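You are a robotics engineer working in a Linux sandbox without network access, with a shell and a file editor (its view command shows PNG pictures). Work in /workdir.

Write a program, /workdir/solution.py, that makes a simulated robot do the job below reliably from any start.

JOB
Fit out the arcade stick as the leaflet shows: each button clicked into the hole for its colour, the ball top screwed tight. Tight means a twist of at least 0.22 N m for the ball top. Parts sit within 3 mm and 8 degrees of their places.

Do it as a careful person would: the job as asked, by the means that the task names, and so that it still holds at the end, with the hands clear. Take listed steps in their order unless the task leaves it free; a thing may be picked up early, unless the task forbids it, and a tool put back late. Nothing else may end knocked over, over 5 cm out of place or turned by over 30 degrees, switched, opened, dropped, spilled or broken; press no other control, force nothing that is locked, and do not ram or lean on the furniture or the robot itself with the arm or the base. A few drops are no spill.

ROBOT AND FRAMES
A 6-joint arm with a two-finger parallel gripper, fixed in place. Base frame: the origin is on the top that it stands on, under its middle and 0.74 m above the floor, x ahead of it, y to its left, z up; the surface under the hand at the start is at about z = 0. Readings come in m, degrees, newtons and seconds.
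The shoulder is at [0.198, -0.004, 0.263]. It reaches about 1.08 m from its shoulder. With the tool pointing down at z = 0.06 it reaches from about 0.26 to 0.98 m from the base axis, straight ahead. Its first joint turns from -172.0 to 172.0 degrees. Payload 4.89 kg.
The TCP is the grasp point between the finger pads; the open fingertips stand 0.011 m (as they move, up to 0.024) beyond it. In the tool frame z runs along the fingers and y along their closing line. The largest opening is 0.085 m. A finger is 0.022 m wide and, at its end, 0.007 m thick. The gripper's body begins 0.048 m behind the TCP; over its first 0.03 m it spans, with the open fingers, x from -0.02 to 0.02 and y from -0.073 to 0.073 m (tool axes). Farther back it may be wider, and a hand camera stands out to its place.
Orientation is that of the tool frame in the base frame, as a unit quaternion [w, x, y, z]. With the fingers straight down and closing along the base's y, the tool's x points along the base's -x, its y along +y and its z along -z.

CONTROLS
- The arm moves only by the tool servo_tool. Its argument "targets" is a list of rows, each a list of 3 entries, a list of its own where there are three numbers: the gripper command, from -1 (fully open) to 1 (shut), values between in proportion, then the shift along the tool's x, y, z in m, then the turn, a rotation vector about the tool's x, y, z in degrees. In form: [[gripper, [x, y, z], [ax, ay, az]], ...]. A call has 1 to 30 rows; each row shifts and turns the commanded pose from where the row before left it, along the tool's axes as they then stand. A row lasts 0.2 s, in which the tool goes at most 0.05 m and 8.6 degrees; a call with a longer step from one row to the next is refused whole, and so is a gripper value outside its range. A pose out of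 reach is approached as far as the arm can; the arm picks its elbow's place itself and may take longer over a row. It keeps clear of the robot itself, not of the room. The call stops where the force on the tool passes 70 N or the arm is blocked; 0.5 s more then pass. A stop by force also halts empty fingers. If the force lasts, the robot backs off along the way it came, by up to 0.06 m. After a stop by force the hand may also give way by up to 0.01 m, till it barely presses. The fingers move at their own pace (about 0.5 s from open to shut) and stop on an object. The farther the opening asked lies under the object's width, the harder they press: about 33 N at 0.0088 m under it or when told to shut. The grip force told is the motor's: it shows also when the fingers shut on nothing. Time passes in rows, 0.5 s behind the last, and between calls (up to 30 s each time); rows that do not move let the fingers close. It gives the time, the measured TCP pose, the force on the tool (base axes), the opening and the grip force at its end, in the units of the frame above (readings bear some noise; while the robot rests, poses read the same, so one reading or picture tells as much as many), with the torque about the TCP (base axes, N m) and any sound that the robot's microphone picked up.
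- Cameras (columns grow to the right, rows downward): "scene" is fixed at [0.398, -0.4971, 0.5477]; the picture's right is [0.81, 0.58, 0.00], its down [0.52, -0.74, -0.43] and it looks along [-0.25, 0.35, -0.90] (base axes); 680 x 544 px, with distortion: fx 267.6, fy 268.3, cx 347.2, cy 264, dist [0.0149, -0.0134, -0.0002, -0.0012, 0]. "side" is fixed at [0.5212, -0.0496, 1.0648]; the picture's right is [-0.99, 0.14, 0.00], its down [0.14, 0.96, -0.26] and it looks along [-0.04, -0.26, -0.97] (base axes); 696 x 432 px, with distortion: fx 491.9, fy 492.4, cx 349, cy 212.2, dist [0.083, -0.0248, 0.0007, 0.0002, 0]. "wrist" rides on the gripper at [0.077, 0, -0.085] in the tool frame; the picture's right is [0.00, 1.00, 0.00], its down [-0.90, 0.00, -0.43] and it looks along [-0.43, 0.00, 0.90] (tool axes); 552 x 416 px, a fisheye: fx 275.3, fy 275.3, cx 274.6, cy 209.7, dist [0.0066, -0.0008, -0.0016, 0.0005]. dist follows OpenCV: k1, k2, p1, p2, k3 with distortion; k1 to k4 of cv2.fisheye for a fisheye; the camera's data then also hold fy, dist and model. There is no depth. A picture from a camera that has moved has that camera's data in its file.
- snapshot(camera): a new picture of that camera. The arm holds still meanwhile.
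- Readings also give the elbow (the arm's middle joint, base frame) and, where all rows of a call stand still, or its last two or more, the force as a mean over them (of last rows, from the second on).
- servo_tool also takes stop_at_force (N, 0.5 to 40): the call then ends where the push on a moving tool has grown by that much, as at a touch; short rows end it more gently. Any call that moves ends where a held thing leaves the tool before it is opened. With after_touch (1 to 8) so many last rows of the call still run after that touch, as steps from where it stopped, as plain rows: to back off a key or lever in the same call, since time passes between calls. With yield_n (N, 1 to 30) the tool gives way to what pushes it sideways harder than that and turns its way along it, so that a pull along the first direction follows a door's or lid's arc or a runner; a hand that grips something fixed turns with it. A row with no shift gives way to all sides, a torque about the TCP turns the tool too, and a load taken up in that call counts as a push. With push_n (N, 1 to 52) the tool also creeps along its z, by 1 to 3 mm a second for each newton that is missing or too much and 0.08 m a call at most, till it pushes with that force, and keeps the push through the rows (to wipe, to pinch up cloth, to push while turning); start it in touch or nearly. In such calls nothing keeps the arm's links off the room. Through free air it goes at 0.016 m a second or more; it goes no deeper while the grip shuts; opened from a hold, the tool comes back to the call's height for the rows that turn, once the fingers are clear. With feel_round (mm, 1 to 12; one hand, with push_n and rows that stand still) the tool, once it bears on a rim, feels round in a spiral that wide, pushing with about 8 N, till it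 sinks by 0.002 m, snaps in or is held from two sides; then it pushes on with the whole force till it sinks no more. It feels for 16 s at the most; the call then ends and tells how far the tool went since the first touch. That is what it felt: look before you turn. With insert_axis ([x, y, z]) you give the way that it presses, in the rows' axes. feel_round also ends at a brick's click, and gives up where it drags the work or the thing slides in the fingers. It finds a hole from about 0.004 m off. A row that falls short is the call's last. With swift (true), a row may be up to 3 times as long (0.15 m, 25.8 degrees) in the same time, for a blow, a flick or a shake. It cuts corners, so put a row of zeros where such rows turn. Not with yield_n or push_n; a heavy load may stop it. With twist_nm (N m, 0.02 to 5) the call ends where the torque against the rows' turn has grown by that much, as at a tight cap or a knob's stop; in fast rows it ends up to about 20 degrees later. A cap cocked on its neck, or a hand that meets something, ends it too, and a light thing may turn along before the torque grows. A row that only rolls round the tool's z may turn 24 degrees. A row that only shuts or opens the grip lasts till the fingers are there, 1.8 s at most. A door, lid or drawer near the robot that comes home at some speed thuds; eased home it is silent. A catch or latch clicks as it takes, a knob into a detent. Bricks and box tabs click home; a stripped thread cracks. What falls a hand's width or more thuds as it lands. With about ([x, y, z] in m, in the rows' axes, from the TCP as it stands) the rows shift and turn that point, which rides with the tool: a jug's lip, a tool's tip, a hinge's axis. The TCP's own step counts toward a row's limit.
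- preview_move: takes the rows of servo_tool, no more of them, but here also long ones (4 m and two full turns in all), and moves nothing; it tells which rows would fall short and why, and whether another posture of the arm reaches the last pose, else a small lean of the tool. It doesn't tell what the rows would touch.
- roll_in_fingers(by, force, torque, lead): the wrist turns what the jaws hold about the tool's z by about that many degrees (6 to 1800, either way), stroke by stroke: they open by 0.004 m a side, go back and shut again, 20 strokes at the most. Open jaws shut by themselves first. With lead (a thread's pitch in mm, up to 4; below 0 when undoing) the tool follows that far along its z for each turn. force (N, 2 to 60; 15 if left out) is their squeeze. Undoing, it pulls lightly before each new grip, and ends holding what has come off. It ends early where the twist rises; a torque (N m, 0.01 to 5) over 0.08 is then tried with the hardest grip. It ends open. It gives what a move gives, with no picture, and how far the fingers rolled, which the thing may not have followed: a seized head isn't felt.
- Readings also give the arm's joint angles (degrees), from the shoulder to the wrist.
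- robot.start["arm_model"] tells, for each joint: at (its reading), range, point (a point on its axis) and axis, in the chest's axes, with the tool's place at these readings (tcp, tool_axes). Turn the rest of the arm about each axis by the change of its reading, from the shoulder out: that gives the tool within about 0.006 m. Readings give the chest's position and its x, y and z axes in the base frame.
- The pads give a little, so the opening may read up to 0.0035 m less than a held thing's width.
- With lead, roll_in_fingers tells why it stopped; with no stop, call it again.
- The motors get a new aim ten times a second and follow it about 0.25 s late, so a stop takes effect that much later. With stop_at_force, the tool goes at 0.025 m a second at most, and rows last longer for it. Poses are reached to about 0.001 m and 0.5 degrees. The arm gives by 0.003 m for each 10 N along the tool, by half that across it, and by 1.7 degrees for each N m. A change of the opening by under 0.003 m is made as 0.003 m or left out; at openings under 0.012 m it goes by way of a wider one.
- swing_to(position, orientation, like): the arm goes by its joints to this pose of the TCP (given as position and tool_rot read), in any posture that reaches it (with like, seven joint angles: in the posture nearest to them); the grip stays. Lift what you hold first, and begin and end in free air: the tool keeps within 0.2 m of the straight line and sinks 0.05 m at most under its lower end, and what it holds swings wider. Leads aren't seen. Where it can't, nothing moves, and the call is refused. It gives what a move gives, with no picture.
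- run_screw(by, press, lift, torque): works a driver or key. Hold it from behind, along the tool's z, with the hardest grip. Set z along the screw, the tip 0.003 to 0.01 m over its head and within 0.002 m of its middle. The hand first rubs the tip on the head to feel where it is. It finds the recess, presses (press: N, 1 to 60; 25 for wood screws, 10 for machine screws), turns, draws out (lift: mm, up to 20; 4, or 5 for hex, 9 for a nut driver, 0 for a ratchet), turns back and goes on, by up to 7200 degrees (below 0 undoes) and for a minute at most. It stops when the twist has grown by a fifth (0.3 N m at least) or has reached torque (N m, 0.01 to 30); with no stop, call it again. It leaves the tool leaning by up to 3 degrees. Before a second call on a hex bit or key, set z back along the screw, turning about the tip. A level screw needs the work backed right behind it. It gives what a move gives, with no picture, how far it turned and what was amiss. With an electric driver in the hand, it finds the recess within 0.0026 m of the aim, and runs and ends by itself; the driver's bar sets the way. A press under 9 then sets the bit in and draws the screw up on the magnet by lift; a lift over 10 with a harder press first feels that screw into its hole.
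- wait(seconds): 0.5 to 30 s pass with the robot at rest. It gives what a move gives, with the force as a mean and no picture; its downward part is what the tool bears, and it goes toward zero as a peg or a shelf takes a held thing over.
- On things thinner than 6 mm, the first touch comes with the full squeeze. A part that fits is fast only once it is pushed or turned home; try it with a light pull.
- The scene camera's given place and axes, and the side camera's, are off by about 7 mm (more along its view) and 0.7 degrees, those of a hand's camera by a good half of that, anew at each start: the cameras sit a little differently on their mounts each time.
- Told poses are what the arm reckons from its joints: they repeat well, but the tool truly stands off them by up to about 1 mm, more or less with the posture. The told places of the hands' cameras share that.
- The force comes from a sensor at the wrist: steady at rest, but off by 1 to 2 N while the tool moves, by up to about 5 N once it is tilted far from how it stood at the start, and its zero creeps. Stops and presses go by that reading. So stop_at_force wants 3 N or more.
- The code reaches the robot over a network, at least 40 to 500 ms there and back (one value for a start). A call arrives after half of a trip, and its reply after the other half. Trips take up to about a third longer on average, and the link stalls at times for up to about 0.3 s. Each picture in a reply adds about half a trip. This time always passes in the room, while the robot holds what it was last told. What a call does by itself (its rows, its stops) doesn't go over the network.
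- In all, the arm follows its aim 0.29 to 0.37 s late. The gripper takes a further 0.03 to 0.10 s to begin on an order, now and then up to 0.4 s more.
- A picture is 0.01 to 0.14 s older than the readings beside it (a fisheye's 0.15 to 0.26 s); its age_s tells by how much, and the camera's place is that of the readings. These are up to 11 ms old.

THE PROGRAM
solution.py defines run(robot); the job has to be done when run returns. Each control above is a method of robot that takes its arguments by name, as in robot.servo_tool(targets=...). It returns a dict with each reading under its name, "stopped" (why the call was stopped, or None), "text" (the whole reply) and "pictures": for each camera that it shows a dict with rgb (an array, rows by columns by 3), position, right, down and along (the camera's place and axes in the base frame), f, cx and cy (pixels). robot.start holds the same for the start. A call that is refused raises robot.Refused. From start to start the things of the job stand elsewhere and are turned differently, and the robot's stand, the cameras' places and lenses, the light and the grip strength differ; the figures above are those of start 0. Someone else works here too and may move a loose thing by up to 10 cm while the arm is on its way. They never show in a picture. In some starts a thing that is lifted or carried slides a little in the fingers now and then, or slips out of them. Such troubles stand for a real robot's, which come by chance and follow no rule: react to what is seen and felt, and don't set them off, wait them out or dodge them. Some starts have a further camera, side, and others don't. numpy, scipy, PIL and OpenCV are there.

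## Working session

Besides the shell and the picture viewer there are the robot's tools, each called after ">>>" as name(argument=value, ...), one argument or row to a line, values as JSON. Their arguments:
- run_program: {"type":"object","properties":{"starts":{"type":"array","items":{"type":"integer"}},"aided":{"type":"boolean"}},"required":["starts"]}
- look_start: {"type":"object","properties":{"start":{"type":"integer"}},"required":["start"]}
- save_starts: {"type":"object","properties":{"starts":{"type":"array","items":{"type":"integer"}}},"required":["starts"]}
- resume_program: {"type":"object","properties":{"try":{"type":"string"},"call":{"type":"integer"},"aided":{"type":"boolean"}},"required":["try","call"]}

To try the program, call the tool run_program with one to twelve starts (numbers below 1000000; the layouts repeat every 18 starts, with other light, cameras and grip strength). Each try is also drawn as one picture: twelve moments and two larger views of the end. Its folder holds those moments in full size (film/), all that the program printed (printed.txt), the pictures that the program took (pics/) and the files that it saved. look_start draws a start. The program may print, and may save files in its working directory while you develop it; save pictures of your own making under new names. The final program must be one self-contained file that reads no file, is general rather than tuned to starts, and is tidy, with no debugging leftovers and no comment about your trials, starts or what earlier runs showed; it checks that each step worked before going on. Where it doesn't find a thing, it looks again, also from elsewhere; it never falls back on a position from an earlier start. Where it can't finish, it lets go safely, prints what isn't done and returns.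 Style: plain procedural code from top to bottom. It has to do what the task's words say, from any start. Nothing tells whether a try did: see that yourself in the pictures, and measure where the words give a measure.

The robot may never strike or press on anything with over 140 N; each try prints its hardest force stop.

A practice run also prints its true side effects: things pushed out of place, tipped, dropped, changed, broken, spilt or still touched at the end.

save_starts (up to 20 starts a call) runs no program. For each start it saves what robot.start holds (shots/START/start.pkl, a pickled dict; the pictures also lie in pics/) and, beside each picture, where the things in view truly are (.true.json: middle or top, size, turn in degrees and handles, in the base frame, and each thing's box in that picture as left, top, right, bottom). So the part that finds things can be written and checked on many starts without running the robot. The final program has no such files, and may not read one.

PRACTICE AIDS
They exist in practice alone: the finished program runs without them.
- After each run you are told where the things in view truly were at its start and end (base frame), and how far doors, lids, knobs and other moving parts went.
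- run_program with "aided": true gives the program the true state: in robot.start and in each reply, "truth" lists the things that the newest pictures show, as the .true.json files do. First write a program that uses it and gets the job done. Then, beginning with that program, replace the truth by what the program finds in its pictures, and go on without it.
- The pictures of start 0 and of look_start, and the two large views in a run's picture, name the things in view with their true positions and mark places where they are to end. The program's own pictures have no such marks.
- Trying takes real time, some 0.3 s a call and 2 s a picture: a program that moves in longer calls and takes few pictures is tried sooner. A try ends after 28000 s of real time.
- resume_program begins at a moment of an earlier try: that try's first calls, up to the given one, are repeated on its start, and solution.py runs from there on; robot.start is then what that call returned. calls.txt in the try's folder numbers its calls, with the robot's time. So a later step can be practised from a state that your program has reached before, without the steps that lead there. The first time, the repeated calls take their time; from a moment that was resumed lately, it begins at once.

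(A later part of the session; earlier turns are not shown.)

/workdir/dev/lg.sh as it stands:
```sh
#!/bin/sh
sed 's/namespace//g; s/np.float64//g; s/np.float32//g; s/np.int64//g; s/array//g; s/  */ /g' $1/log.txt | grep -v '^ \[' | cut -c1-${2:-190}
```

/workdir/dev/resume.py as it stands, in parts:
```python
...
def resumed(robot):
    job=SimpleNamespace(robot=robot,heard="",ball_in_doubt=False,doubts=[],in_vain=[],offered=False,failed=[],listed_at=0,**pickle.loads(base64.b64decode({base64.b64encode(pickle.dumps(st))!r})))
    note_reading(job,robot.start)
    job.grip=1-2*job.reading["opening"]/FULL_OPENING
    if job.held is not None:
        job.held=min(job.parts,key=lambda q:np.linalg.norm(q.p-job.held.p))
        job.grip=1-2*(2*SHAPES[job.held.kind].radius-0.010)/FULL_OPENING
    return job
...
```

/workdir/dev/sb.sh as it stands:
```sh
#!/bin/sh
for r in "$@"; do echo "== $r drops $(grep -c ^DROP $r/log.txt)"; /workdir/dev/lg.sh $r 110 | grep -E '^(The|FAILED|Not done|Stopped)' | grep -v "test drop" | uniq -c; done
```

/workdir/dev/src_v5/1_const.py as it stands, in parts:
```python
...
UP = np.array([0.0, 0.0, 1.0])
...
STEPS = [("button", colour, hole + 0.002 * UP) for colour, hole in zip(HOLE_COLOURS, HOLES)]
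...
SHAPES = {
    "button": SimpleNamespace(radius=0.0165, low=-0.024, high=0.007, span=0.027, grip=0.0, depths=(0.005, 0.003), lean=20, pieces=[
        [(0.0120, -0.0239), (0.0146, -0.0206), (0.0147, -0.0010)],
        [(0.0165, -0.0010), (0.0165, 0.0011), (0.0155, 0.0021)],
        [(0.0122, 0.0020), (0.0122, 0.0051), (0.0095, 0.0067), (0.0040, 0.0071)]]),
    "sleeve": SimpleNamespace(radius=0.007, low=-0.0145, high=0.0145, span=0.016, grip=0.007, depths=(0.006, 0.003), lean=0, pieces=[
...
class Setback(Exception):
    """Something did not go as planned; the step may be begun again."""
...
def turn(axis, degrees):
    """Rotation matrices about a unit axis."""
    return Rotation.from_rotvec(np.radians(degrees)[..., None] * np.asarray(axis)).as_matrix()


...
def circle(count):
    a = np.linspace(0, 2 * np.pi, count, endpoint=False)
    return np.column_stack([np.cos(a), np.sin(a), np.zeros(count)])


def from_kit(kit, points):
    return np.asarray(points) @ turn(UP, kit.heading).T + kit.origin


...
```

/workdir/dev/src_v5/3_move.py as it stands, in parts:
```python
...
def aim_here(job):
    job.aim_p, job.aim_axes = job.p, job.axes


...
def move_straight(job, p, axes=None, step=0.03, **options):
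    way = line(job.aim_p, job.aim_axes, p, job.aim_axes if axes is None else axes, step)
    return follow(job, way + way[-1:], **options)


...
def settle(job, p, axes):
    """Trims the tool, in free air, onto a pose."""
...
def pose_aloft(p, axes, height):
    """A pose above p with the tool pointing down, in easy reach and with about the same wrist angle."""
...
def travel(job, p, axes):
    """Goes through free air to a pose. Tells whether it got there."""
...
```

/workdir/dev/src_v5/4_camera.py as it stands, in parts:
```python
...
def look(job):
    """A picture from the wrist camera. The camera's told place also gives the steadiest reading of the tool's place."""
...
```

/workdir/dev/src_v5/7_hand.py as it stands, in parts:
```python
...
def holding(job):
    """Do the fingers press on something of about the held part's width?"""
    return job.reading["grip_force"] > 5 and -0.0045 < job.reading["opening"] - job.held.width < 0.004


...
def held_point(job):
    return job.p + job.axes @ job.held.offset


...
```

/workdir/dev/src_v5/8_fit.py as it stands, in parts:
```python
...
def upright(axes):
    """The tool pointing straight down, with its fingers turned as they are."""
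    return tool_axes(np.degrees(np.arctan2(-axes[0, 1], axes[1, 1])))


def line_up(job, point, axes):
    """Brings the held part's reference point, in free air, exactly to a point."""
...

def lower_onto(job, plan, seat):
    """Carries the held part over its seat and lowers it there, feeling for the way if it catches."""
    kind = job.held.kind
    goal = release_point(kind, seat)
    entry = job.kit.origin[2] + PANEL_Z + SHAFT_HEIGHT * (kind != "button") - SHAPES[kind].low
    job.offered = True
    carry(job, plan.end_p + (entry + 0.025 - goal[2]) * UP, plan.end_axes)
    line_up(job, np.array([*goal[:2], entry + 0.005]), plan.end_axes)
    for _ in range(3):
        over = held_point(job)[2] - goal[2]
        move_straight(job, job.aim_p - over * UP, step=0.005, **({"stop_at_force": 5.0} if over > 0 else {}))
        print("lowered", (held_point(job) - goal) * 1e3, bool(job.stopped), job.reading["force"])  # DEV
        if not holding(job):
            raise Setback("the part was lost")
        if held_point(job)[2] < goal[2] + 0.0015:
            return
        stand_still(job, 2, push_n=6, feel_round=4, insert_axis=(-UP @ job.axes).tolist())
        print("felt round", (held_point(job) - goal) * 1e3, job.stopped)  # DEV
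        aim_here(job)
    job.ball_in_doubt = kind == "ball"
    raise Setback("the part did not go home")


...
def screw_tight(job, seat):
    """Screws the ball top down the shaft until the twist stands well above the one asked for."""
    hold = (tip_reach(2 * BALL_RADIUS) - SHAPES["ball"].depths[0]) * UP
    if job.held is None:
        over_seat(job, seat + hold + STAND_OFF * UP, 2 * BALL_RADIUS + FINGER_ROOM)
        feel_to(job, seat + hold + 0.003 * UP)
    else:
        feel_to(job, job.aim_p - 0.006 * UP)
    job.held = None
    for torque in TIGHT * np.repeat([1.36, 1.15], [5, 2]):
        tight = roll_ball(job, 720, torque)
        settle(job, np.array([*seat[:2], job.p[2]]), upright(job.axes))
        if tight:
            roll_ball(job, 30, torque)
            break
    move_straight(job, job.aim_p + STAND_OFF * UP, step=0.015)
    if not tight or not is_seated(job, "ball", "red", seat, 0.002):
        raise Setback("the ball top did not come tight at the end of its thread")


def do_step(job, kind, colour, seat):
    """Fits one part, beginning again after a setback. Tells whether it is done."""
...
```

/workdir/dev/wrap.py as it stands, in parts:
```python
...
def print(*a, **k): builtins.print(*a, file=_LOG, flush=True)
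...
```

```bash
cd /workdir && for r in 20461 217 1240; do echo "#### $r"; dev/sb.sh runs/031_start$r; dev/lg.sh runs/031_start$r | sed -n '/== washer/,$p' | head -60; done; grep -h -A12 '== washer' runs/02[4-8]_*/log.txt | grep -E '^(lowered|felt)' | sed 's/  */ /g' | head -120
```

```text
#### 20461
== runs/031_start20461 drops 0
== washer white 585.2
measure white 2 ('washer', ([ 0.9099, -0.2551, 0.021 ]), ([0., 0., 1.]), ([0.99, 1.03, 0.45, 0.44]))
plan washer white 13.0 (([ 0.038, -0.001, 0.004, 0. , 0. , 0. , 0. ]), True, 'open', 0.011, 'tilt', (0.0), ([-0.085 , -0.0022, 0.0877]), (0.0))
before grasp [ 0.1396 -0.0748 0.0031] 0.99
line up [ 0.1603 0.2973 -0.0863]
lowered [ 0.767 -0.0106 20.5044] True [-0.3, -1.0, -0.6]
felt round [-0.8829 1.8301 -3.8936] None
lowered [-1.1998 1.559 -3.2936] False [13.5, -4.7, -2.1]
seat washer white [-1.6808 0.4627 0.3609] 0.61 0.59

== ball red 644.9
ball 0.0009819427218497583 [ 0. 0. -1.] 0.0
ball 0.0008944108812306752 [-0.7728 0.3523 -0.5278] 0.00029036904610225077
measure red 3 ('ball', ([ 0.8779, -0.2002, 0.0237]), ([0., 0., 1.]), ([0.9 , 1.07, 0.65, 0.58]))
plan ball red 3.0 (([0.035, 0. , 0.009, 0. , 0. , 0. , 0. ]), True, 'open', 0.011, 'tilt', (0.0), ([-0.085 , -0.0022, 0.125 ]), (0.0))
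before grasp [-0.0055 -0.06 -0.0224] 1.09
line up [ 0.344 0.419 -0.1588]
line up [ 0.3573 0.3791 -0.3591]
line up [-0.2427 -0.1209 0.6409]
lowered [-0.3106 -0.1987 1.8797] True [-0.6, -0.2, 0.3]
felt round [-0.5556 0.1312 -0.3255] stopped in row 2: it sank and bears again, or is held from two sides; the commanded pose is now the measured one
lowered [-0.5309 0.117 -0.2269] False [-0.4, -1.1, 1.9]
rolled [ 0.7149 -0.2532 0.1232] 720.0 None
rolled [ 0.7146 -0.2524 0.1206] 720.0 None
rolled [ 0.7146 -0.2526 0.1197] 720.0 None
rolled [ 0.7153 -0.2532 0.1197] 33.0 the twist at the wrist rose to the torque asked for
rolled [ 0.7154 -0.2531 0.1197] 0.0 the twist at the wrist rose to the torque asked for
seat ball red [0.0193 0.5349 0.097 ] 1.06 1.0
All parts are fitted and the ball top is tight.
real time 1076 cpu 41
#### 217
== runs/031_start217 drops 0
== washer white 813.5
measure white 2 ('washer', ([0.255 , 0.9102, 0.0219]), ([-0., 0., 1.]), ([0.89, 0.94, 0.46, 0.37]))
plan washer white 29.0 (([ 0.038, -0.001, 0.004, 0. , 10. , 0. , 0. ]), True, 'open', 0.011, 'tilt', (10.0), ([-0.0827, -0.0045, 0.0874]), (10.0))
before grasp [0.128 0.0674 0.0012] 0.91
line up [-0.3861 0.5594 -0.5093]
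line up [-0.2861 -0.3406 0.4907]
line up [-0.2006 -0.5407 -0.2682]
lowered [-0.2346 -0.3793 0.5549] False [-0.1, 0.0, 0.1]
seat washer white [-0.0673 0.1524 2.0103] 0.81 0.55

== ball red 867.3
ball 0.0009277112724596272 [ 0. 0. -1.] 0.0
ball 0.0005751078199542434 [ 0. 0. -1.] 0.0
measure red 3 ('ball', ([0.1869, 0.8364, 0.0239]), ([0., 0., 1.]), ([0.9 , 1.02, 0.65, 0.61]))
plan ball red 6.0 (([0.035, 0. , 0.009, 0. , 0. , 0. , 0. ]), True, 'open', 0.011, 'tilt', (0.0), ([-0.085 , -0.0022, 0.125 ]), (0.0))
before grasp [-0.1716 -0.0189 -0.0333] 1.07
line up [-0.1249 0.101 -0.2833]
lowered [-0.2513 -0.0985 -0.3267] True [-0.5, 0.2, -0.9]
rolled [0.2526 0.7157 0.1234] 720.0 None
rolled [0.2529 0.7154 0.1224] 720.0 None
rolled [0.2527 0.7154 0.1211] 720.0 None
rolled [0.2527 0.7157 0.1214] 8.0 the twist at the wrist rose to the torque asked for
rolled [0.2528 0.7161 0.121 ] 0.0 the twist at the wrist rose to the torque asked for
seat ball red [-0.7109 0.2051 0.4858] 0.94 1.0
All parts are fitted and the ball top is tight.
real time 1203 cpu 49
#### 1240
== runs/031_start1240 drops 0
      1 The teal button: the part was lost in lifting.
      2 The white washer: the part did not go home.
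== washer white 723.9
measure white 2 ('washer', ([ 0.9108, -0.2552, 0.0218]), ([-0., -0., 1.]), ([1.13, 1.18, 0.56, 0.56]))
plan washer white 12.0 (([ 0.038, -0.001, 0.004, 0. , 0. , 0. , 0. ]), True, 'open', 0.011, 'tilt', (0.0), ([-0.085 , -0.0022, 0.0877]), (0.0))
before grasp [-0.2421 0.2604 0.0031] 1.12
line up [-0.2284 0.1582 -0.3884]
lowered [ 0.1332 0.2146 17.4053] True [-0.1, -0.6, 0.4]
felt round [ 0.8019 0.1614 15.9042] stopped in row 2: it sank and bears again, or is held from two sides; the commanded pose is now the measured one
lowered [ 0.7148 -0.007 16.0039] True [-0.3, -1.1, 0.7]
felt round [ 0.3644 -0.3495 15.7028] stopped in row 2: it sank and bears again, or is held from two sides; the commanded pose is now the measured one
lowered [ 0.3644 -0.3495 15.6028] True [-0.1, 0.1, 1.7]
felt round [-0.0125 -1.1553 15.8053] stopped in row 2: it sank and bears again, or is held from two sides; the commanded pose is now the measured one
The white washer: the part did not go home.
SETBACK stopped in row 2: it sank and bears again, or is held from two sides; the commanded pose is now the measured one

== washer white 807.0
seat washer white [-0.4551 0.1541 0.4663] 0.24 0.13
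seat washer white [-0.0512 0.8506 0.1476] 0.23 0.26
seat washer white [-0.4232 0.314 0.538 ] 0.22 0.13
measure white 2 ('washer', ([ 0.9107, -0.2541, 0.0214]), ([-0., -0., 1.]), ([1.1 , 1.17, 0.54, 0.54]))
plan washer white 13.0 (([ 0.038, -0.001, 0.004, 0. , 0. , 0. , 0. ]), True, 'open', 0.011, 'tilt', (0.0), ([-0.085 , -0.0022, 0.0877]), (0.0))
before grasp [-0.0737 0.3526 0.0277] 1.11
line up [ 0.5163 -0.1089 -0.069 ]
line up [ 0.6035 -0.0494 -0.0142]
line up [-0.2965 -0.2494 -0.0142]
lowered [-0.1388 0.1145 20.4204] True [0.0, 0.1, 0.2]
felt round [-0.424 -0.5944 15.8225] stopped in row 2: it sank and bears again, or is held from two sides; the commanded pose is now the measured one
lowered [-0.324 -0.5944 15.9225] True [0.5, -1.1, 0.9]
felt round [ 0.2596 -0.5343 15.322 ] stopped in row 2: it sank and bears again, or is held from two sides; the commanded pose is now the measured one
lowered [ 0.3533 -0.5844 15.4237] True [0.5, -0.7, 1.8]
felt round [-0.3768 -0.6377 15.2245] stopped in row 2: it sank and bears again, or is held from two sides; the commanded pose is now the measured one
The white washer: the part did not go home.
SETBACK stopped in row 2: it sank and bears again, or is held from two sides; the commanded pose is now the measured one

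== washer white 902.4
seat washer white [-0.7509 0.4067 -0.9866] 0.31 0.01
seat washer white [ 0.2304 0.5605 -0.1315] 0.23 0.31
seat washer white [-0.3173 0.3042 1.0131] 0.26 0.12
measure white 2 ('washer', ([ 0.9096, -0.2509, 0.0231]), ([-0.1066, 0.2769, 0.955 ]), ([1.02, 1.09, 1.09, 1.09]))
plan washer white 18.0 (([ 0.038, -0.001, 0.004, 0. , 0. , 0. , 0. ]), True, 'open', 0.011, 'tilt', (17.0), ([-0.085 , -0.0022, 0.0877]), (0.0))
before grasp [-0.0767 -0.4303 0.0567] 1.12
line up [-0.4331 -0.04 0.4024]
line up [ 0.0979 -0.1743 0.0777]
lowered [ 0.364 -0.1952 19.6707] True [1.2, -0.5, 0.0]
felt round [-1.1006 -0.1218 18.3711] stopped in row 2: it sank and bears again, or is held from two sides; the commanded pose is now the measured one
lowered [-0.6006 -0.1218 17.8711] True [0.8, -0.6, 0.4]
felt round [-0.0448 1.8669 -4.8297] stopped in row 2: it sank and bears again, or is held from two sides; the commanded pose is now the measured one
lowered [-0.0448 1.8669 -0.4297] False [0.5, -0.6, -0.3]
seat washer white [-0.2429 1.8288 0.5879] 0.86 0.62

== ball red 988.4
ball 0.0009120664564017996 [ 0. 0. -1.] 0.0
ball 0.0007580768511597589 [-0.853 0.2113 -0.4772] 0.01014724634761273
measure red 3 ('ball', ([ 0.8939, -0.3934, 0.0241]), ([0., 0., 1.]), ([0.98, 1.07, 0.63, 0.59]))
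plan ball red 50.0 (([ 0.035, 0. , 0.003, -0.006, 0. , 0. , 50. ]), True, 'open', 0.011, 'tilt', (0.0), ([-0.079 , -0.0022, 0.1311]), (0.0))
before grasp [-0.306 0.0978 -0.0128] 1.07
line up [ 0.1802 -0.8464 0.1813]
line up [ 0.1832 0.4489 -0.0206]
line up [ 0.1656 -0.2007 -0.1519]
lowered [0.0721 0.2013 1.6195] False [-0.4, 0.7, 3.7]
felt round [-0.4279 0.5896 -0.5806] stopped in row 2: it sank and bears again, or is held from two sides; the commanded pose is now the measured one
lowered [0.0673 0.2548 0.0301] False [-0.7, -2.5, 0.0]
lowered [ 0.3177 -0.0486 0.3482] False [0.3, 1.1, 0.1]
lowered [ 0.6227 0.1161 -0.2748] False [-1.3, -0.3, 0.5]
lowered [ 0.6933 -0.004 -0.2881] False [-0.4, 0.4, 0.4]
lowered [0.0637 0.1282 0.7448] False [0.0, 0.0, 0.5]
lowered [-0.411 -0.4129 19.8759] True [-0.7, 0.9, -0.2]
felt round [ 1.2629 0.0128 -5.5229] stopped in row 2: it sank and bears again, or is held from two sides; the commanded pose is now the measured one
lowered [ 1.0629 0.1134 -0.223 ] False [0.0, 0.9, -0.7]
lowered [0.4025 0.0339 0.5381] False [0.3, 0.4, 0.5]
lowered [ 0.4731 0.4767 20.7929] True [-0.6, 0.2, 1.1]
felt round [-0.2693 -1.3934 15.5411] stopped in row 2: it sank and bears again, or is held from two sides; the commanded pose is now the measured one
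lowered [-0.3631 -1.1449 0.1526] False [-0.8, 0.0, 1.2]
lowered [ 0.6001 -0.1856 20.5891] True [-0.9, 0.0, -0.3]
felt round [-0.7842 1.4972 -5.0093] None
lowered [-0.7685 1.4213 -4.4074] False [12.5, -7.4, -5.7]
lowered [-0.0057 0.1197 0.6321] False [-0.2, -0.1, 0.1]
lowered [ 0.2982 -0.135 20.3358] True [-0.1, -1.2, -1.0]
felt round [ 0.6587 0.5174 -2.8784] None
lowered [ 0.6859 0.4839 -2.0808] False [-10.3, -9.8, -3.6]
lowered [ 0.2229 0.0437 -0.344 ] False [0.8, 0.2, 0.0]
lowered [ 0.2779 -0.0712 -0.2827] False [0.3, 0.3, 0.2]
lowered [ 0.3077 -0.6185 -0.4216] False [-0.3, 0.2, 1.4]
lowered [0.6177 0.2949 0.8716] False [-0.3, 0.1, 0.2]
lowered [ 0.2104 -0.3138 21.3935] True [-0.9, -0.9, -0.8]
felt round [-1.6574 0.3259 -5.2877] None
lowered [-1.683 0.3701 -4.8902] False [12.3, -2.9, -3.7]
lowered [ 0.0302 -0.37 20.7567] True [-1.2, 0.1, 0.5]
felt round [ 0.3318 0.6575 -4.6442] stopped in row 2: it sank and bears again, or is held from two sides; the commanded pose is now the measured one
lowered [ 0.2318 0.5575 -0.8442] False [-1.1, -0.3, -0.3]
lowered [ 0.3431 -0.0474 0.5061] False [-0.1, -0.4, 1.8]
lowered [-0.4431 0.0372 20.9083] True [-0.6, -0.6, -1.7]
felt round [-0.4788 -1.1372 -7.3731] stopped in row 2: it sank and bears again, or is held from two sides; the commanded pose is now the measured one
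lowered [-0.5788 -1.0372 -0.6731] False [-0.9, -0.8, -2.4]
lowered [-0.5968 -0.3882 0.3569] False [-0.9, 2.1, 0.6]
lowered [ 0.71 -0.3604 -0.2804] False [-0.6, 0.1, -0.1]
lowered [-0.1844 -0.1733 0.0096] False [-0.2, 0.1, 0.7]
lowered [ 0.6656 -0.3996 20.9355] True [0.1, 0.1, 0.4]
felt round [ 1.336 -0.0646 -7.7512] None
lowered [ 1.5768 -0.5892 -3.8489] False [-2.8, -0.9, -1.2]
lowered [ 0.1595 0.0614 20.6191] True [-0.2, -1.3, 0.3]
felt round [-0.0244 1.5238 -7.579 ] stopped in row 2: it sank and bears again, or is held from two sides; the commanded pose is now the measured one
lowered [-0.3244 1.8238 -0.179 ] False [-0.3, -0.9, 0.3]
lowered [-0.1314 -0.1968 0.1754] False [0.7, 1.1, -0.3]
lowered [ 0.1343 0.4183 -0.8444] False [-0.5, -0.3, 0.5]
```

```bash
cd /workdir && dev/py dev/resume.py runs/031_start1240 | sed -n '/sleeve/,$p' | head -60; grep -n feel_round runs/031_start1240/moves.txt | cut -c1-420 | head -8; echo; grep -B3 -A2 -m1 feel_round runs/031_start20461/moves.txt | cut -c1-420; grep -h "seat sleeve" runs/02[6-8]_*/log.txt runs/031*/log.txt | sed 's/  */ /g' | head -50
```

```text
76 call 330 701.6 run/do_step/bring/take sleevebrass 8
77 call 334 710.1 do_step/bring/lower_onto/line_up sleevebrass 8
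78 call 336 712.9 do_step/bring/lower_onto/line_up sleevebrass 8
79 call 342 723.9 run/run/do_step/is_seated None 8
80 call 344 727.8 bring/find_part/measure/go_and_look None 9
81 call 346 733.1 bring/find_part/measure/go_and_look None 9
82 call 349 738.6 do_step/bring/take/reach_for None 9
83 call 357 752.5 run/do_step/bring/take washerwhite 9
84 call 361 761.4 do_step/bring/lower_onto/line_up washerwhite 9
85 call 378 811.5 run/do_step/is_seated/go_and_look None 9
86 call 380 816.5 run/do_step/is_seated/go_and_look None 9
87 call 382 821.5 run/do_step/is_seated/go_and_look None 9
88 call 384 825.0 bring/find_part/measure/go_and_look None 9
89 call 386 830.5 bring/find_part/measure/go_and_look None 9
90 call 389 836.0 do_step/bring/take/reach_for None 9
91 call 394 844.8 run/do_step/bring/take washerwhite 9
92 call 398 853.7 do_step/bring/lower_onto/line_up washerwhite 9
93 call 400 856.5 do_step/bring/lower_onto/line_up washerwhite 9
94 call 402 859.3 do_step/bring/lower_onto/line_up washerwhite 9
95 call 419 906.8 run/do_step/is_seated/go_and_look None 9
96 call 421 911.8 run/do_step/is_seated/go_and_look None 9
97 call 423 917.1 run/do_step/is_seated/go_and_look None 9
98 call 425 920.6 bring/find_part/measure/go_and_look None 9
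99 call 427 925.5 bring/find_part/measure/go_and_look None 9
100 call 430 931.8 do_step/bring/take/reach_for None 9
101 call 438 946.1 run/do_step/bring/take washerwhite 9
102 call 443 956.5 do_step/bring/lower_onto/line_up washerwhite 9
103 call 445 959.1 do_step/bring/lower_onto/line_up washerwhite 9
104 call 455 988.4 run/run/do_step/is_seated None 9
105 call 457 992.2 bring/find_part/measure/go_and_look None 10
106 call 459 997.1 bring/find_part/measure/go_and_look None 10
107 call 462 1003.0 bring/find_part/measure/go_and_look None 10
108 call 466 1012.2 do_step/bring/take/reach_for None 10
109 call 474 1026.5 run/do_step/bring/take ballred 10
110 call 478 1035.9 do_step/bring/lower_onto/line_up ballred 10
111 call 480 1038.6 do_step/bring/lower_onto/line_up ballred 10
112 call 482 1041.4 do_step/bring/lower_onto/line_up ballred 10
113 call 506 1254.5 run/do_step/screw_tight/is_seated None 10
30:47 servo_tool 2 {'push_n': 6, 'feel_round': 4, 'insert_axis': [-0.007070010887696904, -0.004235214207945023, 0.9999660383766347]} t 115.7 [0.5163, -0.2786, 0.0836] F [1.0, 0.6, 2.6] T [-0.07, 0.12, 0.02] op 0.0328 23.7 None {'the tool went since the first touch': [-0.0012, 0.0004, 0.0001]}
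60:85 servo_tool 2 {'push_n': 6, 'feel_round': 4, 'insert_axis': [-3.999980000100001e-06, -0.0019999900000500005, 0.9999980000100004]} t 194.0 [0.5523, -0.285, 0.0839] F [0.1, 0.3, 1.6] T [-0.04, 0.06, 0.0] op 0.0333 24.5 stopped in row 2: it sank and bears again, or is held from two sides; the commanded pose i {'the tool went since the first touch': [-0.0007, 0.0008, -0.016]}
114:154 servo_tool 2 {'push_n': 6, 'feel_round': 4, 'insert_axis': [-0.0015369390697716305, 0.0036942571911437886, 0.9999919951090117]} t 334.0 [0.6254, -0.2714, 0.0838] F [1.3, 0.6, 1.4] T [-0.01, 0.03, 0.0] op 0.0328 23.4 stopped in row 2: it sank and bears again, or is held from two sides; the commanded pose i {'the tool went since the first touch': [-0.0011, 0.0001, 0.0002]}
230:302 servo_tool 2 {'push_n': 6, 'feel_round': 4, 'insert_axis': [-0.0013902691149518857, -0.00707119636053114, 0.9999740323297497]} t 647.8 [0.633, -0.2309, 0.0837] F [5.4, -7.1, 3.4] T [-0.13, -0.01, -0.11] op 0.0333 24.2 None {'the tool went since the first touch': [-0.0008, 0.0011, 0.0002]}
278:363 servo_tool 2 {'push_n': 6, 'feel_round': 4, 'insert_axis': [0.0003158515497716076, -0.00445990384519276, 0.9999900046977924]} t 774.9 [0.7166, -0.2531, 0.1031] F [-0.8, -1.3, 1.7] T [0.03, 0.06, 0.02] op 0.036 24.9 stopped in row 2: it sank and bears again, or is held from two sides; the commanded pose i {'the tool went since the first touch': [0.0005, 0.0004, -0.0012]}
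280:365 servo_tool 2 {'push_n': 6, 'feel_round': 4, 'insert_axis': [-0.0037026522345866104, 0.0015114498322610567, 0.9999920029109403]} t 782.4 [0.7162, -0.2537, 0.1029] F [0.2, 0.1, 2.0] T [-0.02, 0.04, 0.02] op 0.036 25.3 stopped in row 2: it sank and bears again, or is held from two sides; the commanded pose i {'the tool went since the first touch': [-0.0001, -0.0005, -0.0002]}
282:367 servo_tool 2 {'push_n': 6, 'feel_round': 4, 'insert_axis': [-0.008160923331903873, 0.0011715583225124125, 0.9999660128131695]} t 790.2 [0.7156, -0.2546, 0.103] F [1.7, 1.2, 1.4] T [0.0, 0.08, 0.01] op 0.036 24.9 stopped in row 2: it sank and bears again, or is held from two sides; the commanded pose i {'the tool went since the first touch': [-0.001, -0.0006, 0.0001]}
309:404 servo_tool 2 {'push_n': 6, 'feel_round': 4, 'insert_axis': [-0.005977554164082662, 0.002068537819833156, 0.9999799947986476]} t 869.3 [0.7156, -0.2547, 0.1037] F [1.2, 0.1, 1.0] T [0.1, 0.02, 0.02] op 0.0365 27.2 stopped in row 2: it sank and bears again, or is held from two sides; the commanded pose i {'the tool went since the first touch': [-0.0009, -0.0004, -0.0002]}

148 servo_tool 13 {} t 236.5 [0.6249, -0.2718, 0.1276] F [-0.6, -0.4, 0.1] T [0.03, -0.08, -0.02] op 0.0332 18.6 None {}
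149 servo_tool 5 {} t 238.2 [0.625, -0.2718, 0.1077] F [0.2, -0.7, 0.9] T [0.09, 0.04, -0.01] op 0.0332 18.9 None {}
151 servo_tool 6 {'stop_at_force': 5.0} t 240.1 [0.6254, -0.2716, 0.0998] F [-0.6, -1.0, 0.2] T [0.13, -0.09, -0.01] op 0.0332 18.6 stopped in row 6: the force on the tool changed by as much as was asked; the commanded pos {}
152 servo_tool 2 {'push_n': 6, 'feel_round': 4, 'insert_axis': [0.0018485451949315894, 0.0007614007775880383, 0.9999980015727625]} t 258.9 [0.6253, -0.2707, 0.0829] F [-0.8, -0.1, 7.9] T [0.07, -0.02, -0.03] op 0.0328 18.1 None {'the tool went since the first touch': [-0.0005, 0.0006, -0.0001]}
153 servo_tool 6 {} t 260.8 [0.6258, -0.2713, 0.0918] F [-0.1, -0.8, -0.3] T [0.1, -0.03, -0.02] op 0.0328 18.4 None {}
154 servo_tool 1 {} t 262.0 [0.6258, -0.2713, 0.0918] F [0.0, -0.9, 0.3] T [0.11, -0.01, -0.02] op 0.04 0.1 None {}
seat sleeve brass [-0.3396 -0.5051 -0.2332] 0.22 0.0
seat sleeve brass [0.2262 0.1724 3.1346] 0.28 0.0
seat sleeve brass [-0.6803 -0.0553 2.5666] 0.3 0.0
seat sleeve brass [ 0.0505 -0.4075 -1.9438] 0.52 0.57
seat sleeve brass [-0.8049 -1.0739 -1.2546] 0.29 0.0
seat sleeve brass [-0.2385 0.785 -0.1229] 0.2 0.0
seat sleeve brass [ 1.3413 -0.3436 0.6519] 0.28 0.0
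seat sleeve brass [-0.4724 -0.2221 1.6642] 0.81 0.72
seat sleeve brass [-0.235 0.8598 1.1091] 0.25 0.0
seat sleeve brass [-1.1431 -0.6105 -0.4098] 0.34 0.0
seat sleeve brass [-0.4945 1.0568 1.9726] 0.38 0.0
seat sleeve brass [ 0.5544 -0.1172 -0.4084] 0.69 0.52
seat sleeve brass [ 0.2773 1.0326 -0.4143] 0.29 0.0
seat sleeve brass [-1.3214 0.1355 -1.2544] 0.27 0.0
seat sleeve brass [0.29 1.1235 0.4402] 0.4 0.0
seat sleeve brass [-0.3256 -0.4787 0.6353] 0.82 0.27
seat sleeve brass [-0.1454 -0.8273 0.3539] 0.9 0.47
seat sleeve brass [-1.0704 -0.3266 -0.7846] 0.2 0.0
seat sleeve brass [0.2859 0.6777 1.1379] 0.22 0.0
seat sleeve brass [-0.4251 -0.1439 -0.4648] 0.21 0.0
seat sleeve brass [ 0.1411 -0.3477 -0.1643] 1.0 0.75
seat sleeve brass [-1.2164 -0.399 -0.6974] 0.2 0.0
seat sleeve brass [ 0.0507 1.4704 -0.4767] 0.34 0.0
seat sleeve brass [ 0.4837 -1.3045 -0.9812] 0.26 0.0
seat sleeve brass [ 0.5259 -0.0482 -2.005 ] 0.24 0.0
seat sleeve brass [ 0.5924 1.5636 -0.6372] 0.38 0.0
seat sleeve brass [0.1835 0.5318 3.2141] 0.31 0.0
seat sleeve brass [-0.1282 -0.2061 0.5177] 0.86 0.78
seat sleeve brass [-0.7825 0.1076 0.2933] 0.21 0.0
seat sleeve brass [0.7512 1.9842 1.1025] 0.38 0.0
seat sleeve brass [-0.4826 0.5087 1.1905] 0.21 0.0
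seat sleeve brass [ 0.3722 -0.3564 1.3092] 1.0 0.82
seat sleeve brass [ 1.0293 -0.0827 0.9193] 0.27 0.0
seat sleeve brass [-0.6624 -0.5488 -0.6243] 0.21 0.0
seat sleeve brass [-0.3572 1.2493 -0.2982] 0.31 0.0
seat sleeve brass [ 0.1532 1.0271 -4.3299] 0.62 0.74
seat sleeve brass [-0.2291 0.5161 1.7844] 1.07 0.81
seat sleeve brass [-0.3513 0.4049 0.8171] 0.78 0.64
seat sleeve brass [-0.1093 0.2373 1.1736] 0.93 0.68
```

```bash
cd /workdir && cat > dev/exp_peck.py <<'EOF'
def run(robot):
    job = resumed(robot)
    seat = from_kit(job.kit, STEPS[9][2])
    look(job)
    rim = seat[2] + 0.029
    axes = job.aim_axes
    def go(p, **k): return move_straight(job, p - axes @ job.held.offset, axes, **k)
    aim_here(job)
    go(np.array([*seat[:2], rim + 0.003]), step=0.003, stop_at_force=3.0)
    look(job)
    print("at", (held_point(job) - seat) * 1e3, job.stopped)
    offs = [(0, 0)] + [tuple(r * c[:2]) for r, n in ((0.7, 6), (1.4, 10)) for c in circle(n)] + [(0, 0)]
    for o in offs:
        spot = np.array([*(seat[:2] + np.array(o) * 1e-3), rim + 0.002])
        aim_here(job)
        go(spot, step=0.003)
        settle(job, spot - axes @ job.held.offset, axes)
        before = (held_point(job) - seat) * 1e3
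        ok = move_straight(job, job.aim_p - 0.006 * UP, step=0.001, stop_at_force=3.0)
        print(np.round(o, 2), ok, before, (held_point(job) - seat) * 1e3, job.reading["force"], job.reading["opening"], job.reading["time_s"])
        move_straight(job, np.array([*job.aim_p[:2], (spot - axes @ job.held.offset)[2]]), step=0.003)
    look(job)
EOF
dev/py dev/resume.py runs/031_start1240 84 dev/exp_peck.py
```

```text
resume at call 360 of runs/031_start1240
```

>>> resume_program(
  try="031_start1240",
  call=360,
)

```text
start 1240: the program ran to its end; ended at 957 s after 102 calls; force stops 0; side effects: stick washer is still touched; picture: runs/032_start1240/film.png
truly, at the start (base frame, m): shaft sleeve middle [0.818, -0.388, 0.023], turned 115.0 degrees; dust washer middle [0.91, -0.255, 0.02], turned 180.0 degrees; red arcade button middle [0.334, -0.154, 0.023], turned -93.0 degrees; orange arcade button middle [0.317, -0.225, 0.023], turned 165.0 degrees; yellow arcade button middle [0.406, -0.094, 0.019], turned 176.0 degrees; white arcade button middle [0.252, -0.248, 0.015], turned 18.0 degrees; blue arcade button middle [0.434, -0.365, 0.023], turned -163.0 degrees; teal arcade button middle [0.325, -0.416, 0.019], turned -4.0 degrees; green arcade button middle [0.407, -0.215, 0.023], turned -55.0 degrees; white arcade button middle [0.395, -0.154, 0.023], turned 96.0 degrees; ball top middle [0.893, -0.393, 0.024], turned -158.0 degrees; leaflet middle [0.63, -0.523, 0.133], turned 180.0 degrees
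truly, at the end (base frame, m): shaft sleeve middle [0.715, -0.252, 0.075], turned 114.0 degrees; dust washer middle [0.715, -0.253, 0.092], turned 179.0 degrees; red arcade button middle [0.626, -0.27, 0.054], turned -126.0 degrees; orange arcade button middle [0.589, -0.284, 0.054], turned 161.0 degrees; yellow arcade button middle [0.553, -0.284, 0.054], turned 88.0 degrees; white arcade button middle [0.523, -0.237, 0.054], turned 65.0 degrees; blue arcade button middle [0.633, -0.23, 0.054], turned 180.0 degrees; teal arcade button middle [0.596, -0.244, 0.054], turned 27.0 degrees; green arcade button middle [0.56, -0.244, 0.054], turned -4.0 degrees; white arcade button middle [0.516, -0.277, 0.054], turned 101.0 degrees; ball top middle [0.893, -0.393, 0.024], turned -158.0 degrees; arcade stick case middle [0.63, -0.254, 0.054], turned 180.0 degrees; green project board middle [0.63, -0.255, 0.012], turned -180.0 degrees; leaflet middle [0.63, -0.523, 0.133], turned 180.0 degrees
```

```bash
cd /workdir && dev/lg.sh runs/032_start1240; ls runs/032_start1240/pics; cat > /tmp/c.py <<'EOF'
import cv2,glob,numpy as np,sys
T=[]
for f in sorted(glob.glob(sys.argv[1]+'/pics/*_wrist.png'))[-int(sys.argv[2]):]:
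    im=cv2.imread(f)[190:350,195:355]; T.append(cv2.resize(im,None,fx=3,fy=3,interpolation=cv2.INTER_CUBIC))
cv2.imwrite('/tmp/c.png',np.hstack(T))
EOF
python3 /tmp/c.py runs/032_start1240 3
```

```text
at [ 0.7457 0.1116 31.9186] None
[0 0] False [-0.131 0.124 31.0072] [-0.231 0.324 28.8072] [0.1, 0.1, 0.4] 0.0372 771.6
[0.7 0. ] False [ 0.4712 0.1263 30.9072] [ 0.5712 0.2263 29.2072] [0.4, 0.1, 0.5] 0.0372 782.9
[0.35 0.61] False [ 0.269 0.324 30.9072] [ 0.269 0.524 29.4072] [-0.3, -0.2, 1.0] 0.0372 794.2
[-0.35 0.61] True [-0.5305 0.6245 31.1072] [-0.7305 0.6245 25.0072] [0.6, -0.9, 0.6] 0.0372 804.7
[-0.7 0. ] False [-0.5736 -0.0768 31.1036] [-0.2736 -0.1768 28.8036] [0.5, 0.1, 1.1] 0.0372 811.4
[-0.35 -0.61] False [-0.6335 -0.4443 31.4067] [-0.4204 -0.2127 28.7063] [0.1, 0.2, 0.7] 0.0372 822.8
[ 0.35 -0.61] False [ 0.7821 -0.3105 31.5063] [ 0.7505 -1.4975 29.3056] [0.8, -0.1, 0.5] 0.0372 834.0
[1.4 0. ] False [ 1.0394 -0.2452 31.0035] [ 1.0394 -0.2452 29.2035] [0.2, 0.0, 0.4] 0.0372 845.5
[1.13 0.82] False [ 0.9918 0.966 31.1059] [ 1.1918 0.766 29.4059] [0.4, -0.6, 0.8] 0.0372 853.6
[0.43 1.33] True [ 0.2392 1.1547 30.8035] [ 0.5392 0.9547 25.1035] [0.3, -1.0, 0.6] 0.0372 865.9
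[-0.43 1.33] False [-0.1072 2.1188 31.2059] [-0.3204 1.8873 29.5063] [0.4, -0.7, 0.7] 0.0372 877.7
[-1.13 0.82] False [-1.9606 0.9548 31.2035] [-1.3606 0.6548 29.2035] [0.2, -0.6, 0.5] 0.0372 888.9
[-1.4 0. ] False [-1.8049 -0.479 31.0059] [-1.8049 -0.479 29.0059] [0.6, -0.6, 0.6] 0.0372 900.5
[-1.13 -0.82] False [-1.5179 -0.8105 30.6063] [-1.1179 -0.9105 28.9063] [0.7, -0.8, 0.6] 0.0372 911.7
[-0.43 -1.33] False [-0.1072 -0.3812 30.7059] [-0.1072 0.0188 28.8059] [0.7, -0.3, 0.4] 0.0372 923.0
[ 0.43 -1.33] False [ 0.258 -1.5898 31.0042] [ 0.358 -0.3898 28.9042] [0.9, -0.5, 0.7] 0.0372 934.4
[ 1.13 -0.82] False [ 1.058 -0.6898 31.1042] [ 0.858 -0.9898 29.3042] [0.8, -0.1, 1.2] 0.0372 945.9
[0 0] False [ 0.0137 -0.3236 31.007 ] [ 0.0137 -0.0236 28.607 ] [0.2, -0.5, 0.2] 0.0372 954.0
real time 170 cpu 1
410_wrist.json
410_wrist.png
412_wrist.json
412_wrist.png
515_wrist.json
515_wrist.png
```

View /tmp/c.png

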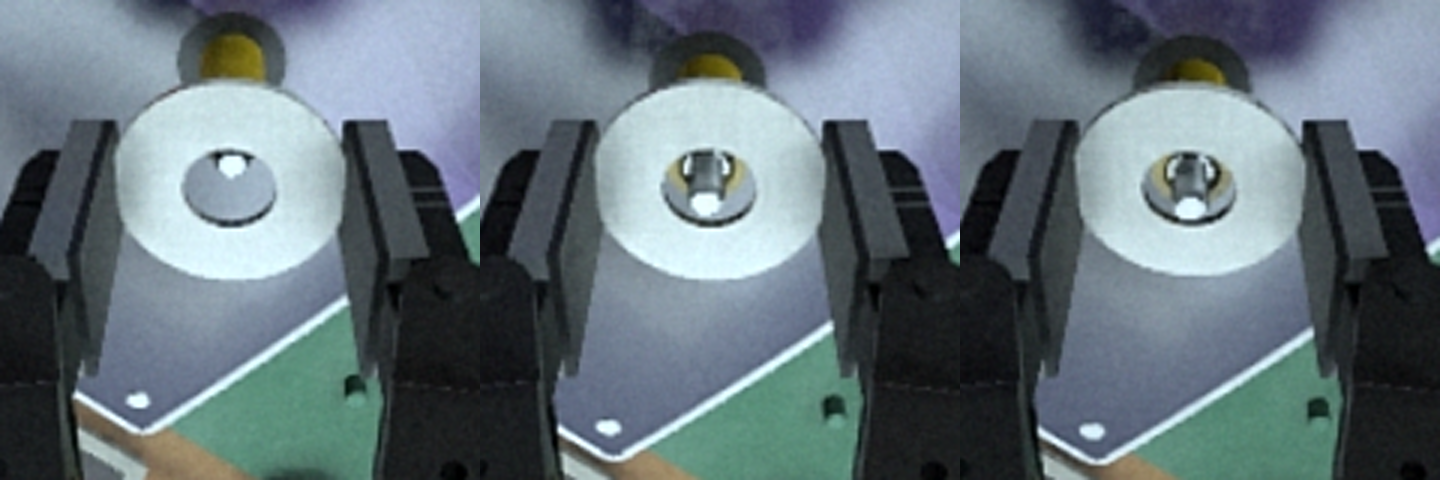

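```bash
cd /workdir && dev/lg.sh runs/031_start1240 | sed -n '/== ball/,$p' | tail -22; sed -n '/^483/,$p' runs/031_start1240/moves.txt | cut -c1-260; tail -32 runs/030_start1240/calls.txt | tr '\n' ';'; echo; grep -h "plan ball" runs/0[12]*/log.txt | sed 's/namespace//g; s/np.float64//g; s/array//g; s/  */ /g' | grep True | cut -c1-90 | awk '{$4=""; print}' | sort | uniq -c
```

```text
== ball red 988.4
ball 0.0009120664564017996 [ 0. 0. -1.] 0.0
ball 0.0007580768511597589 [-0.853 0.2113 -0.4772] 0.01014724634761273
measure red 3 ('ball', ([ 0.8939, -0.3934, 0.0241]), ([0., 0., 1.]), ([0.98, 1.07, 0.63, 0.59]))
plan ball red 50.0 (([ 0.035, 0. , 0.003, -0.006, 0. , 0. , 50. ]), True, 'open', 0.011, 'tilt', (0.0), ([-0.079 , -0.0022, 0.1311]), (0.0))
before grasp [-0.306 0.0978 -0.0128] 1.07
line up [ 0.1802 -0.8464 0.1813]
line up [ 0.1832 0.4489 -0.0206]
line up [ 0.1656 -0.2007 -0.1519]
lowered [0.0721 0.2013 1.6195] False [-0.4, 0.7, 3.7]
felt round [-0.4279 0.5896 -0.5806] stopped in row 2: it sank and bears again, or is held from two sides; the commanded pose is now the measured one
lowered [-0.4279 0.5896 -0.5806] False [0.2, -0.7, 0.8]
rolled [ 0.7149 -0.2524 0.1288] 720.0 None
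rolled [ 0.7161 -0.2525 0.1276] 720.0 None
rolled [ 0.7153 -0.252 0.1258] 720.0 None
rolled [ 0.716 -0.252 0.1267] 1.0 the twist at the wrist rose to the torque asked for
rolled [ 0.7163 -0.2524 0.1267] 0.0 the twist at the wrist rose to the torque asked for
seat ball red [ 0.3827 1.0749 -0.1832] 1.12 1.0
All parts are fitted and the ball top is tight.
real time 1378 cpu 44
483 servo_tool 5 {'stop_at_force': 5.0} t 1044.1 [0.7102, -0.2534, 0.1327] F [-0.4, 0.7, 3.7] T [0.12, 0.15, 0.02] op 0.0345 28.4 None {}
484 servo_tool 2 {'push_n': 6, 'feel_round': 4, 'insert_axis': [-0.0020119718323943466, -0.0059959160571752, 0.9999800002799962]} t 1048.9 [0.7097, -0.253, 0.1305] F [-0.3, -0.6, 1.2] T [0.11, 0.09, 0.01] op 0.0345 28.0 stopped in row 2: it sank and bears agai
485 servo_tool 5 {} t 1050.9 [0.7097, -0.253, 0.1305] F [0.2, -0.7, 0.8] T [0.07, 0.09, 0.01] op 0.0345 27.9 None {}
486 servo_tool 5 {'stop_at_force': 4.0} t 1052.7 [0.7097, -0.253, 0.1305] F [0.5, -0.6, 1.4] T [0.08, 0.09, 0.02] op 0.0345 28.4 stopped in row 4: the force on the tool changed by as much as was asked; the commanded pos {}
487 roll_in_fingers 0 {'by': 720, 'force': 20, 'torque': np.float64(0.2992), 'lead': 1.0} t 1095.5 [0.7149, -0.2524, 0.1288] F [1.0, -0.7, 0.1] T [0.11, 0.13, 0.01] op 0.0508 0.1 None {'fingers rolled': 720.0, 'strokes': 5}
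488 servo_tool 3 {} t 1097.2 [0.715, -0.2536, 0.1287] F [1.1, -0.2, 0.9] T [0.03, 0.15, 0.02] op 0.0508 0.1 None {}
489 servo_tool 3 {} t 1099.0 [0.7161, -0.2533, 0.1286] F [1.2, -0.2, 0.6] T [0.04, 0.18, 0.01] op 0.0508 0.1 None {}
490 servo_tool 3 {} t 1100.6 [0.7161, -0.2533, 0.1286] F [1.1, -0.2, 0.6] T [0.04, 0.16, 0.01] op 0.0508 0.1 None {}
491 roll_in_fingers 0 {'by': 720, 'force': 20, 'torque': np.float64(0.2992), 'lead': 1.0} t 1150.3 [0.7161, -0.2525, 0.1276] F [1.4, -0.5, 0.6] T [0.07, 0.2, 0.01] op 0.0508 0.2 None {'fingers rolled': 720.0, 'strokes': 5}
492 servo_tool 3 {} t 1152.0 [0.7155, -0.2533, 0.1273] F [1.2, -0.3, 0.7] T [0.05, 0.17, 0.01] op 0.0508 0.1 None {}
493 servo_tool 3 {} t 1153.6 [0.7164, -0.253, 0.1282] F [0.9, -0.6, 0.5] T [0.09, 0.13, 0.01] op 0.0508 0.1 None {}
494 servo_tool 3 {} t 1155.3 [0.7155, -0.2546, 0.127] F [0.9, -0.3, 0.9] T [0.04, 0.14, 0.0] op 0.0508 0.1 None {}
495 roll_in_fingers 0 {'by': 720, 'force': 20, 'torque': np.float64(0.2992), 'lead': 1.0} t 1206.4 [0.7153, -0.252, 0.1258] F [1.4, -0.5, 0.1] T [0.08, 0.18, 0.01] op 0.0508 0.1 None {'fingers rolled': 720.0, 'strokes': 5}
496 servo_tool 3 {} t 1208.1 [0.7158, -0.2531, 0.1254] F [0.9, -0.3, 0.4] T [0.05, 0.13, 0.0] op 0.0508 0.0 None {}
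497 servo_tool 3 {} t 1209.7 [0.7159, -0.2531, 0.1255] F [0.7, -0.2, 0.4] T [0.04, 0.09, 0.01] op 0.0508 0.1 None {}
498 servo_tool 3 {} t 1211.3 [0.7161, -0.254, 0.1267] F [0.7, -0.4, 0.3] T [0.07, 0.1, 0.0] op 0.0508 0.0 None {}
499 roll_in_fingers 0 {'by': 720, 'force': 20, 'torque': np.float64(0.2992), 'lead': 1.0} t 1232.8 [0.716, -0.252, 0.1267] F [1.7, -0.9, 0.5] T [0.14, 0.23, 0.01] op 0.0508 0.0 the twist at the wrist rose to the torque asked for {'fingers rolled': 1.0, 'stroke
500 servo_tool 3 {} t 1234.4 [0.7155, -0.2533, 0.1266] F [1.2, -0.9, 0.5] T [0.13, 0.18, 0.0] op 0.0508 0.1 None {}
501 servo_tool 3 {} t 1236.1 [0.7165, -0.2531, 0.1266] F [0.9, -0.6, 0.7] T [0.08, 0.12, 0.01] op 0.0508 0.1 None {}
502 servo_tool 3 {} t 1237.8 [0.7157, -0.2543, 0.1265] F [1.3, -0.8, 0.5] T [0.11, 0.19, -0.01] op 0.0508 0.1 None {}
503 roll_in_fingers 0 {'by': 30, 'force': 20, 'torque': np.float64(0.2992), 'lead': 1.0} t 1250.5 [0.7163, -0.2524, 0.1267] F [1.0, -0.8, 0.5] T [0.12, 0.13, 0.01] op 0.0508 0.0 the twist at the wrist rose to the torque asked for {'fingers rolled': 0.0, 'strok
504 servo_tool 7 {} t 1253.1 [0.7164, -0.2521, 0.1762] F [2.0, -0.4, 0.2] T [0.06, 0.28, 0.0] op 0.0508 0.1 None {}
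505 servo_tool 1 {} t 1254.5 [0.7164, -0.252, 0.176] F [1.5, -0.6, 0.2] T [0.09, 0.22, -0.01] op 0.0853 0.0 None {}
507 servo_tool 7 {} t 1257.7 [0.7161, -0.2528, 0.3007] F [1.4, -0.9, -0.2] T [0.15, 0.21, 0.01] op 0.0853 0.0 None {}
356 706.2 s servo_tool;357 706.7 s snapshot;358 709.4 s servo_tool;359 713.7 s servo_tool;360 715.8 s servo_tool;361 716.2 s snapshot;362 718.6 s servo_tool;363 720.2 s servo_tool;364 780.1 s roll_in_fingers;365 781.7 s servo_tool;366 783.4 s servo_tool;367 785.1 s servo_tool;368 837.4 s roll_in_fingers;369 888.6 s roll_in_fingers;370 890.3 s servo_tool;371 892.0 s servo_tool;372 893.6 s servo_tool;373 906.5 s roll_in_fingers;374 908.2 s servo_tool;375 921.9 s roll_in_fingers;376 923.6 s servo_tool;377 925.1 s servo_tool;378 925.6 s snapshot;379 927.6 s servo_tool;380 929.7 s servo_tool;381 933.4 s servo_tool;382 945.3 s roll_in_fingers;383 957.2 s roll_in_fingers;384 959.6 s servo_tool;385 961.1 s servo_tool;386 961.5 s snapshot;387 964.3 s servo_tool;
      6 plan ball red  ((0, 0.009, 0), True, 'tilt', (0.0), ([-0.085 , -0.0022, 0.125 ]), (0.0)
      3 plan ball red  ((0, 0.009, 0), True, 'tilt', (0.0), ([-0.085 , -0.0022, 0.125 ]), (0.0))
      3 plan ball red  ((0, 0.009, 0), True, 'tilt', (0.0), ([-0.085 , -0.0022, 0.1251]), (0.0)
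      1 plan ball red  ((0, 0.009, 0), True, 'tilt', (0.0), ([-0.085 , -0.0022, 0.1251]), (0.0))
      1 plan ball red  (([ 0.035, 0. , 0.003, 0.006, 0. , 0. , 50. ]), True, 'open', 0.011, 't
     53 plan ball red  (([0.035, 0. , 0.009, 0. , 0. , 0. , 0. ]), True, 'open', 0.011, 'tilt',
      9 plan ball red  (([0.035, 0. , 0.009, 0. , 0. , 0. , 0. ]), True, 'tilt', (0.0), ([-0.08
```

```bash
cd /workdir && python3 - <<'EOF'
p='src/8_fit.py'
s=open(p).read()
s=s.replace('''def lower_onto(job, plan, seat):
''','''def feel_past_sleeve(job, seat, axes):
    """Works the held washer over the sleeve's top edge by light touches in a widening spiral, since a firm push would tip it."""
    past = seat + (SHAPES["sleeve"].high - SHAPES["sleeve"].low - 0.005) * UP - axes @ job.held.offset
    for touches in range(1, 41):
        if move_straight(job, np.array([*job.aim_p[:2], past[2]]), axes, step=0.001, stop_at_force=3.0):
            print("past after", touches, (held_point(job) - seat) * 1e3)  # DEV
            return
        print("touch", (held_point(job) - seat) * 1e3, job.reading["opening"])  # DEV
        if not holding(job):
            raise Setback("the part was lost")
        spot = past + 0.00033 * np.sqrt(touches) * turn(UP, 137.5 * touches)[0]
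        move_straight(job, np.array([*spot[:2], job.p[2] + 0.002]), axes)
    raise Setback("the part did not go over the sleeve")


def lower_onto(job, plan, seat):
''')
s=s.replace('''    line_up(job, np.array([*goal[:2], entry + 0.005]), plan.end_axes)
''','''    line_up(job, np.array([*goal[:2], entry + 0.005]), plan.end_axes)
    if kind == "washer":
        feel_past_sleeve(job, seat, plan.end_axes)
''')
s=s.replace('''        settle(job, np.array([*seat[:2], job.p[2]]), upright(job.axes))
''','''        settle(job, np.array([*seat[:2], min(job.p[2], seat[2] + hold[2] + 0.004)]), upright(job.axes))
''')
open(p,'w').write(s)
EOF
cat > dev/exp_rest.py <<'EOF'
def run(robot):
    job = resumed(robot)
    for kind, colour, seat in STEPS[sum(p.fitted for p in job.parts):]:
        if not do_step(job, kind, colour, from_kit(job.kit, seat)):
            print("FAILED"); break
    travel(job, *pose_aloft(job.p, job.axes, 0.3))
EOF
dev/py dev/resume.py runs/031_start1240 80 dev/exp_rest.py
```

```text
resume at call 343 of runs/031_start1240
```

>>> resume_program(
  try="031_start1240",
  call=343,
)

```text
start 1240: the program ran to its end; ended at 1079 s after 90 calls; force stops 0; side effects: none; picture: runs/033_start1240/film.png
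truly, at the start (base frame, m): shaft sleeve middle [0.818, -0.388, 0.023], turned 115.0 degrees; dust washer middle [0.91, -0.255, 0.02], turned 180.0 degrees; red arcade button middle [0.334, -0.154, 0.023], turned -93.0 degrees; orange arcade button middle [0.317, -0.225, 0.023], turned 165.0 degrees; yellow arcade button middle [0.406, -0.094, 0.019], turned 176.0 degrees; white arcade button middle [0.252, -0.248, 0.015], turned 18.0 degrees; blue arcade button middle [0.434, -0.365, 0.023], turned -163.0 degrees; teal arcade button middle [0.325, -0.416, 0.019], turned -4.0 degrees; green arcade button middle [0.407, -0.215, 0.023], turned -55.0 degrees; white arcade button middle [0.395, -0.154, 0.023], turned 96.0 degrees; ball top middle [0.893, -0.393, 0.024], turned -158.0 degrees; leaflet middle [0.63, -0.523, 0.133], turned 180.0 degrees
truly, at the end (base frame, m): shaft sleeve middle [0.715, -0.252, 0.074], turned 113.0 degrees; dust washer middle [0.715, -0.253, 0.061], turned 179.0 degrees; red arcade button middle [0.626, -0.27, 0.054], turned -126.0 degrees; orange arcade button middle [0.59, -0.284, 0.054], turned 161.0 degrees; yellow arcade button middle [0.553, -0.284, 0.054], turned 88.0 degrees; white arcade button middle [0.524, -0.237, 0.054], turned 65.0 degrees; blue arcade button middle [0.633, -0.23, 0.054], turned -180.0 degrees; teal arcade button middle [0.597, -0.244, 0.054], turned 27.0 degrees; green arcade button middle [0.56, -0.244, 0.054], turned -4.0 degrees; white arcade button middle [0.517, -0.277, 0.054], turned 101.0 degrees; ball top middle [0.715, -0.252, 0.105], turned 169.0 degrees; arcade stick case middle [0.63, -0.254, 0.054], turned -180.0 degrees; green project board middle [0.63, -0.255, 0.012], turned -180.0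 degrees; leaflet middle [0.63, -0.523, 0.133], turned 180.0 degrees
```

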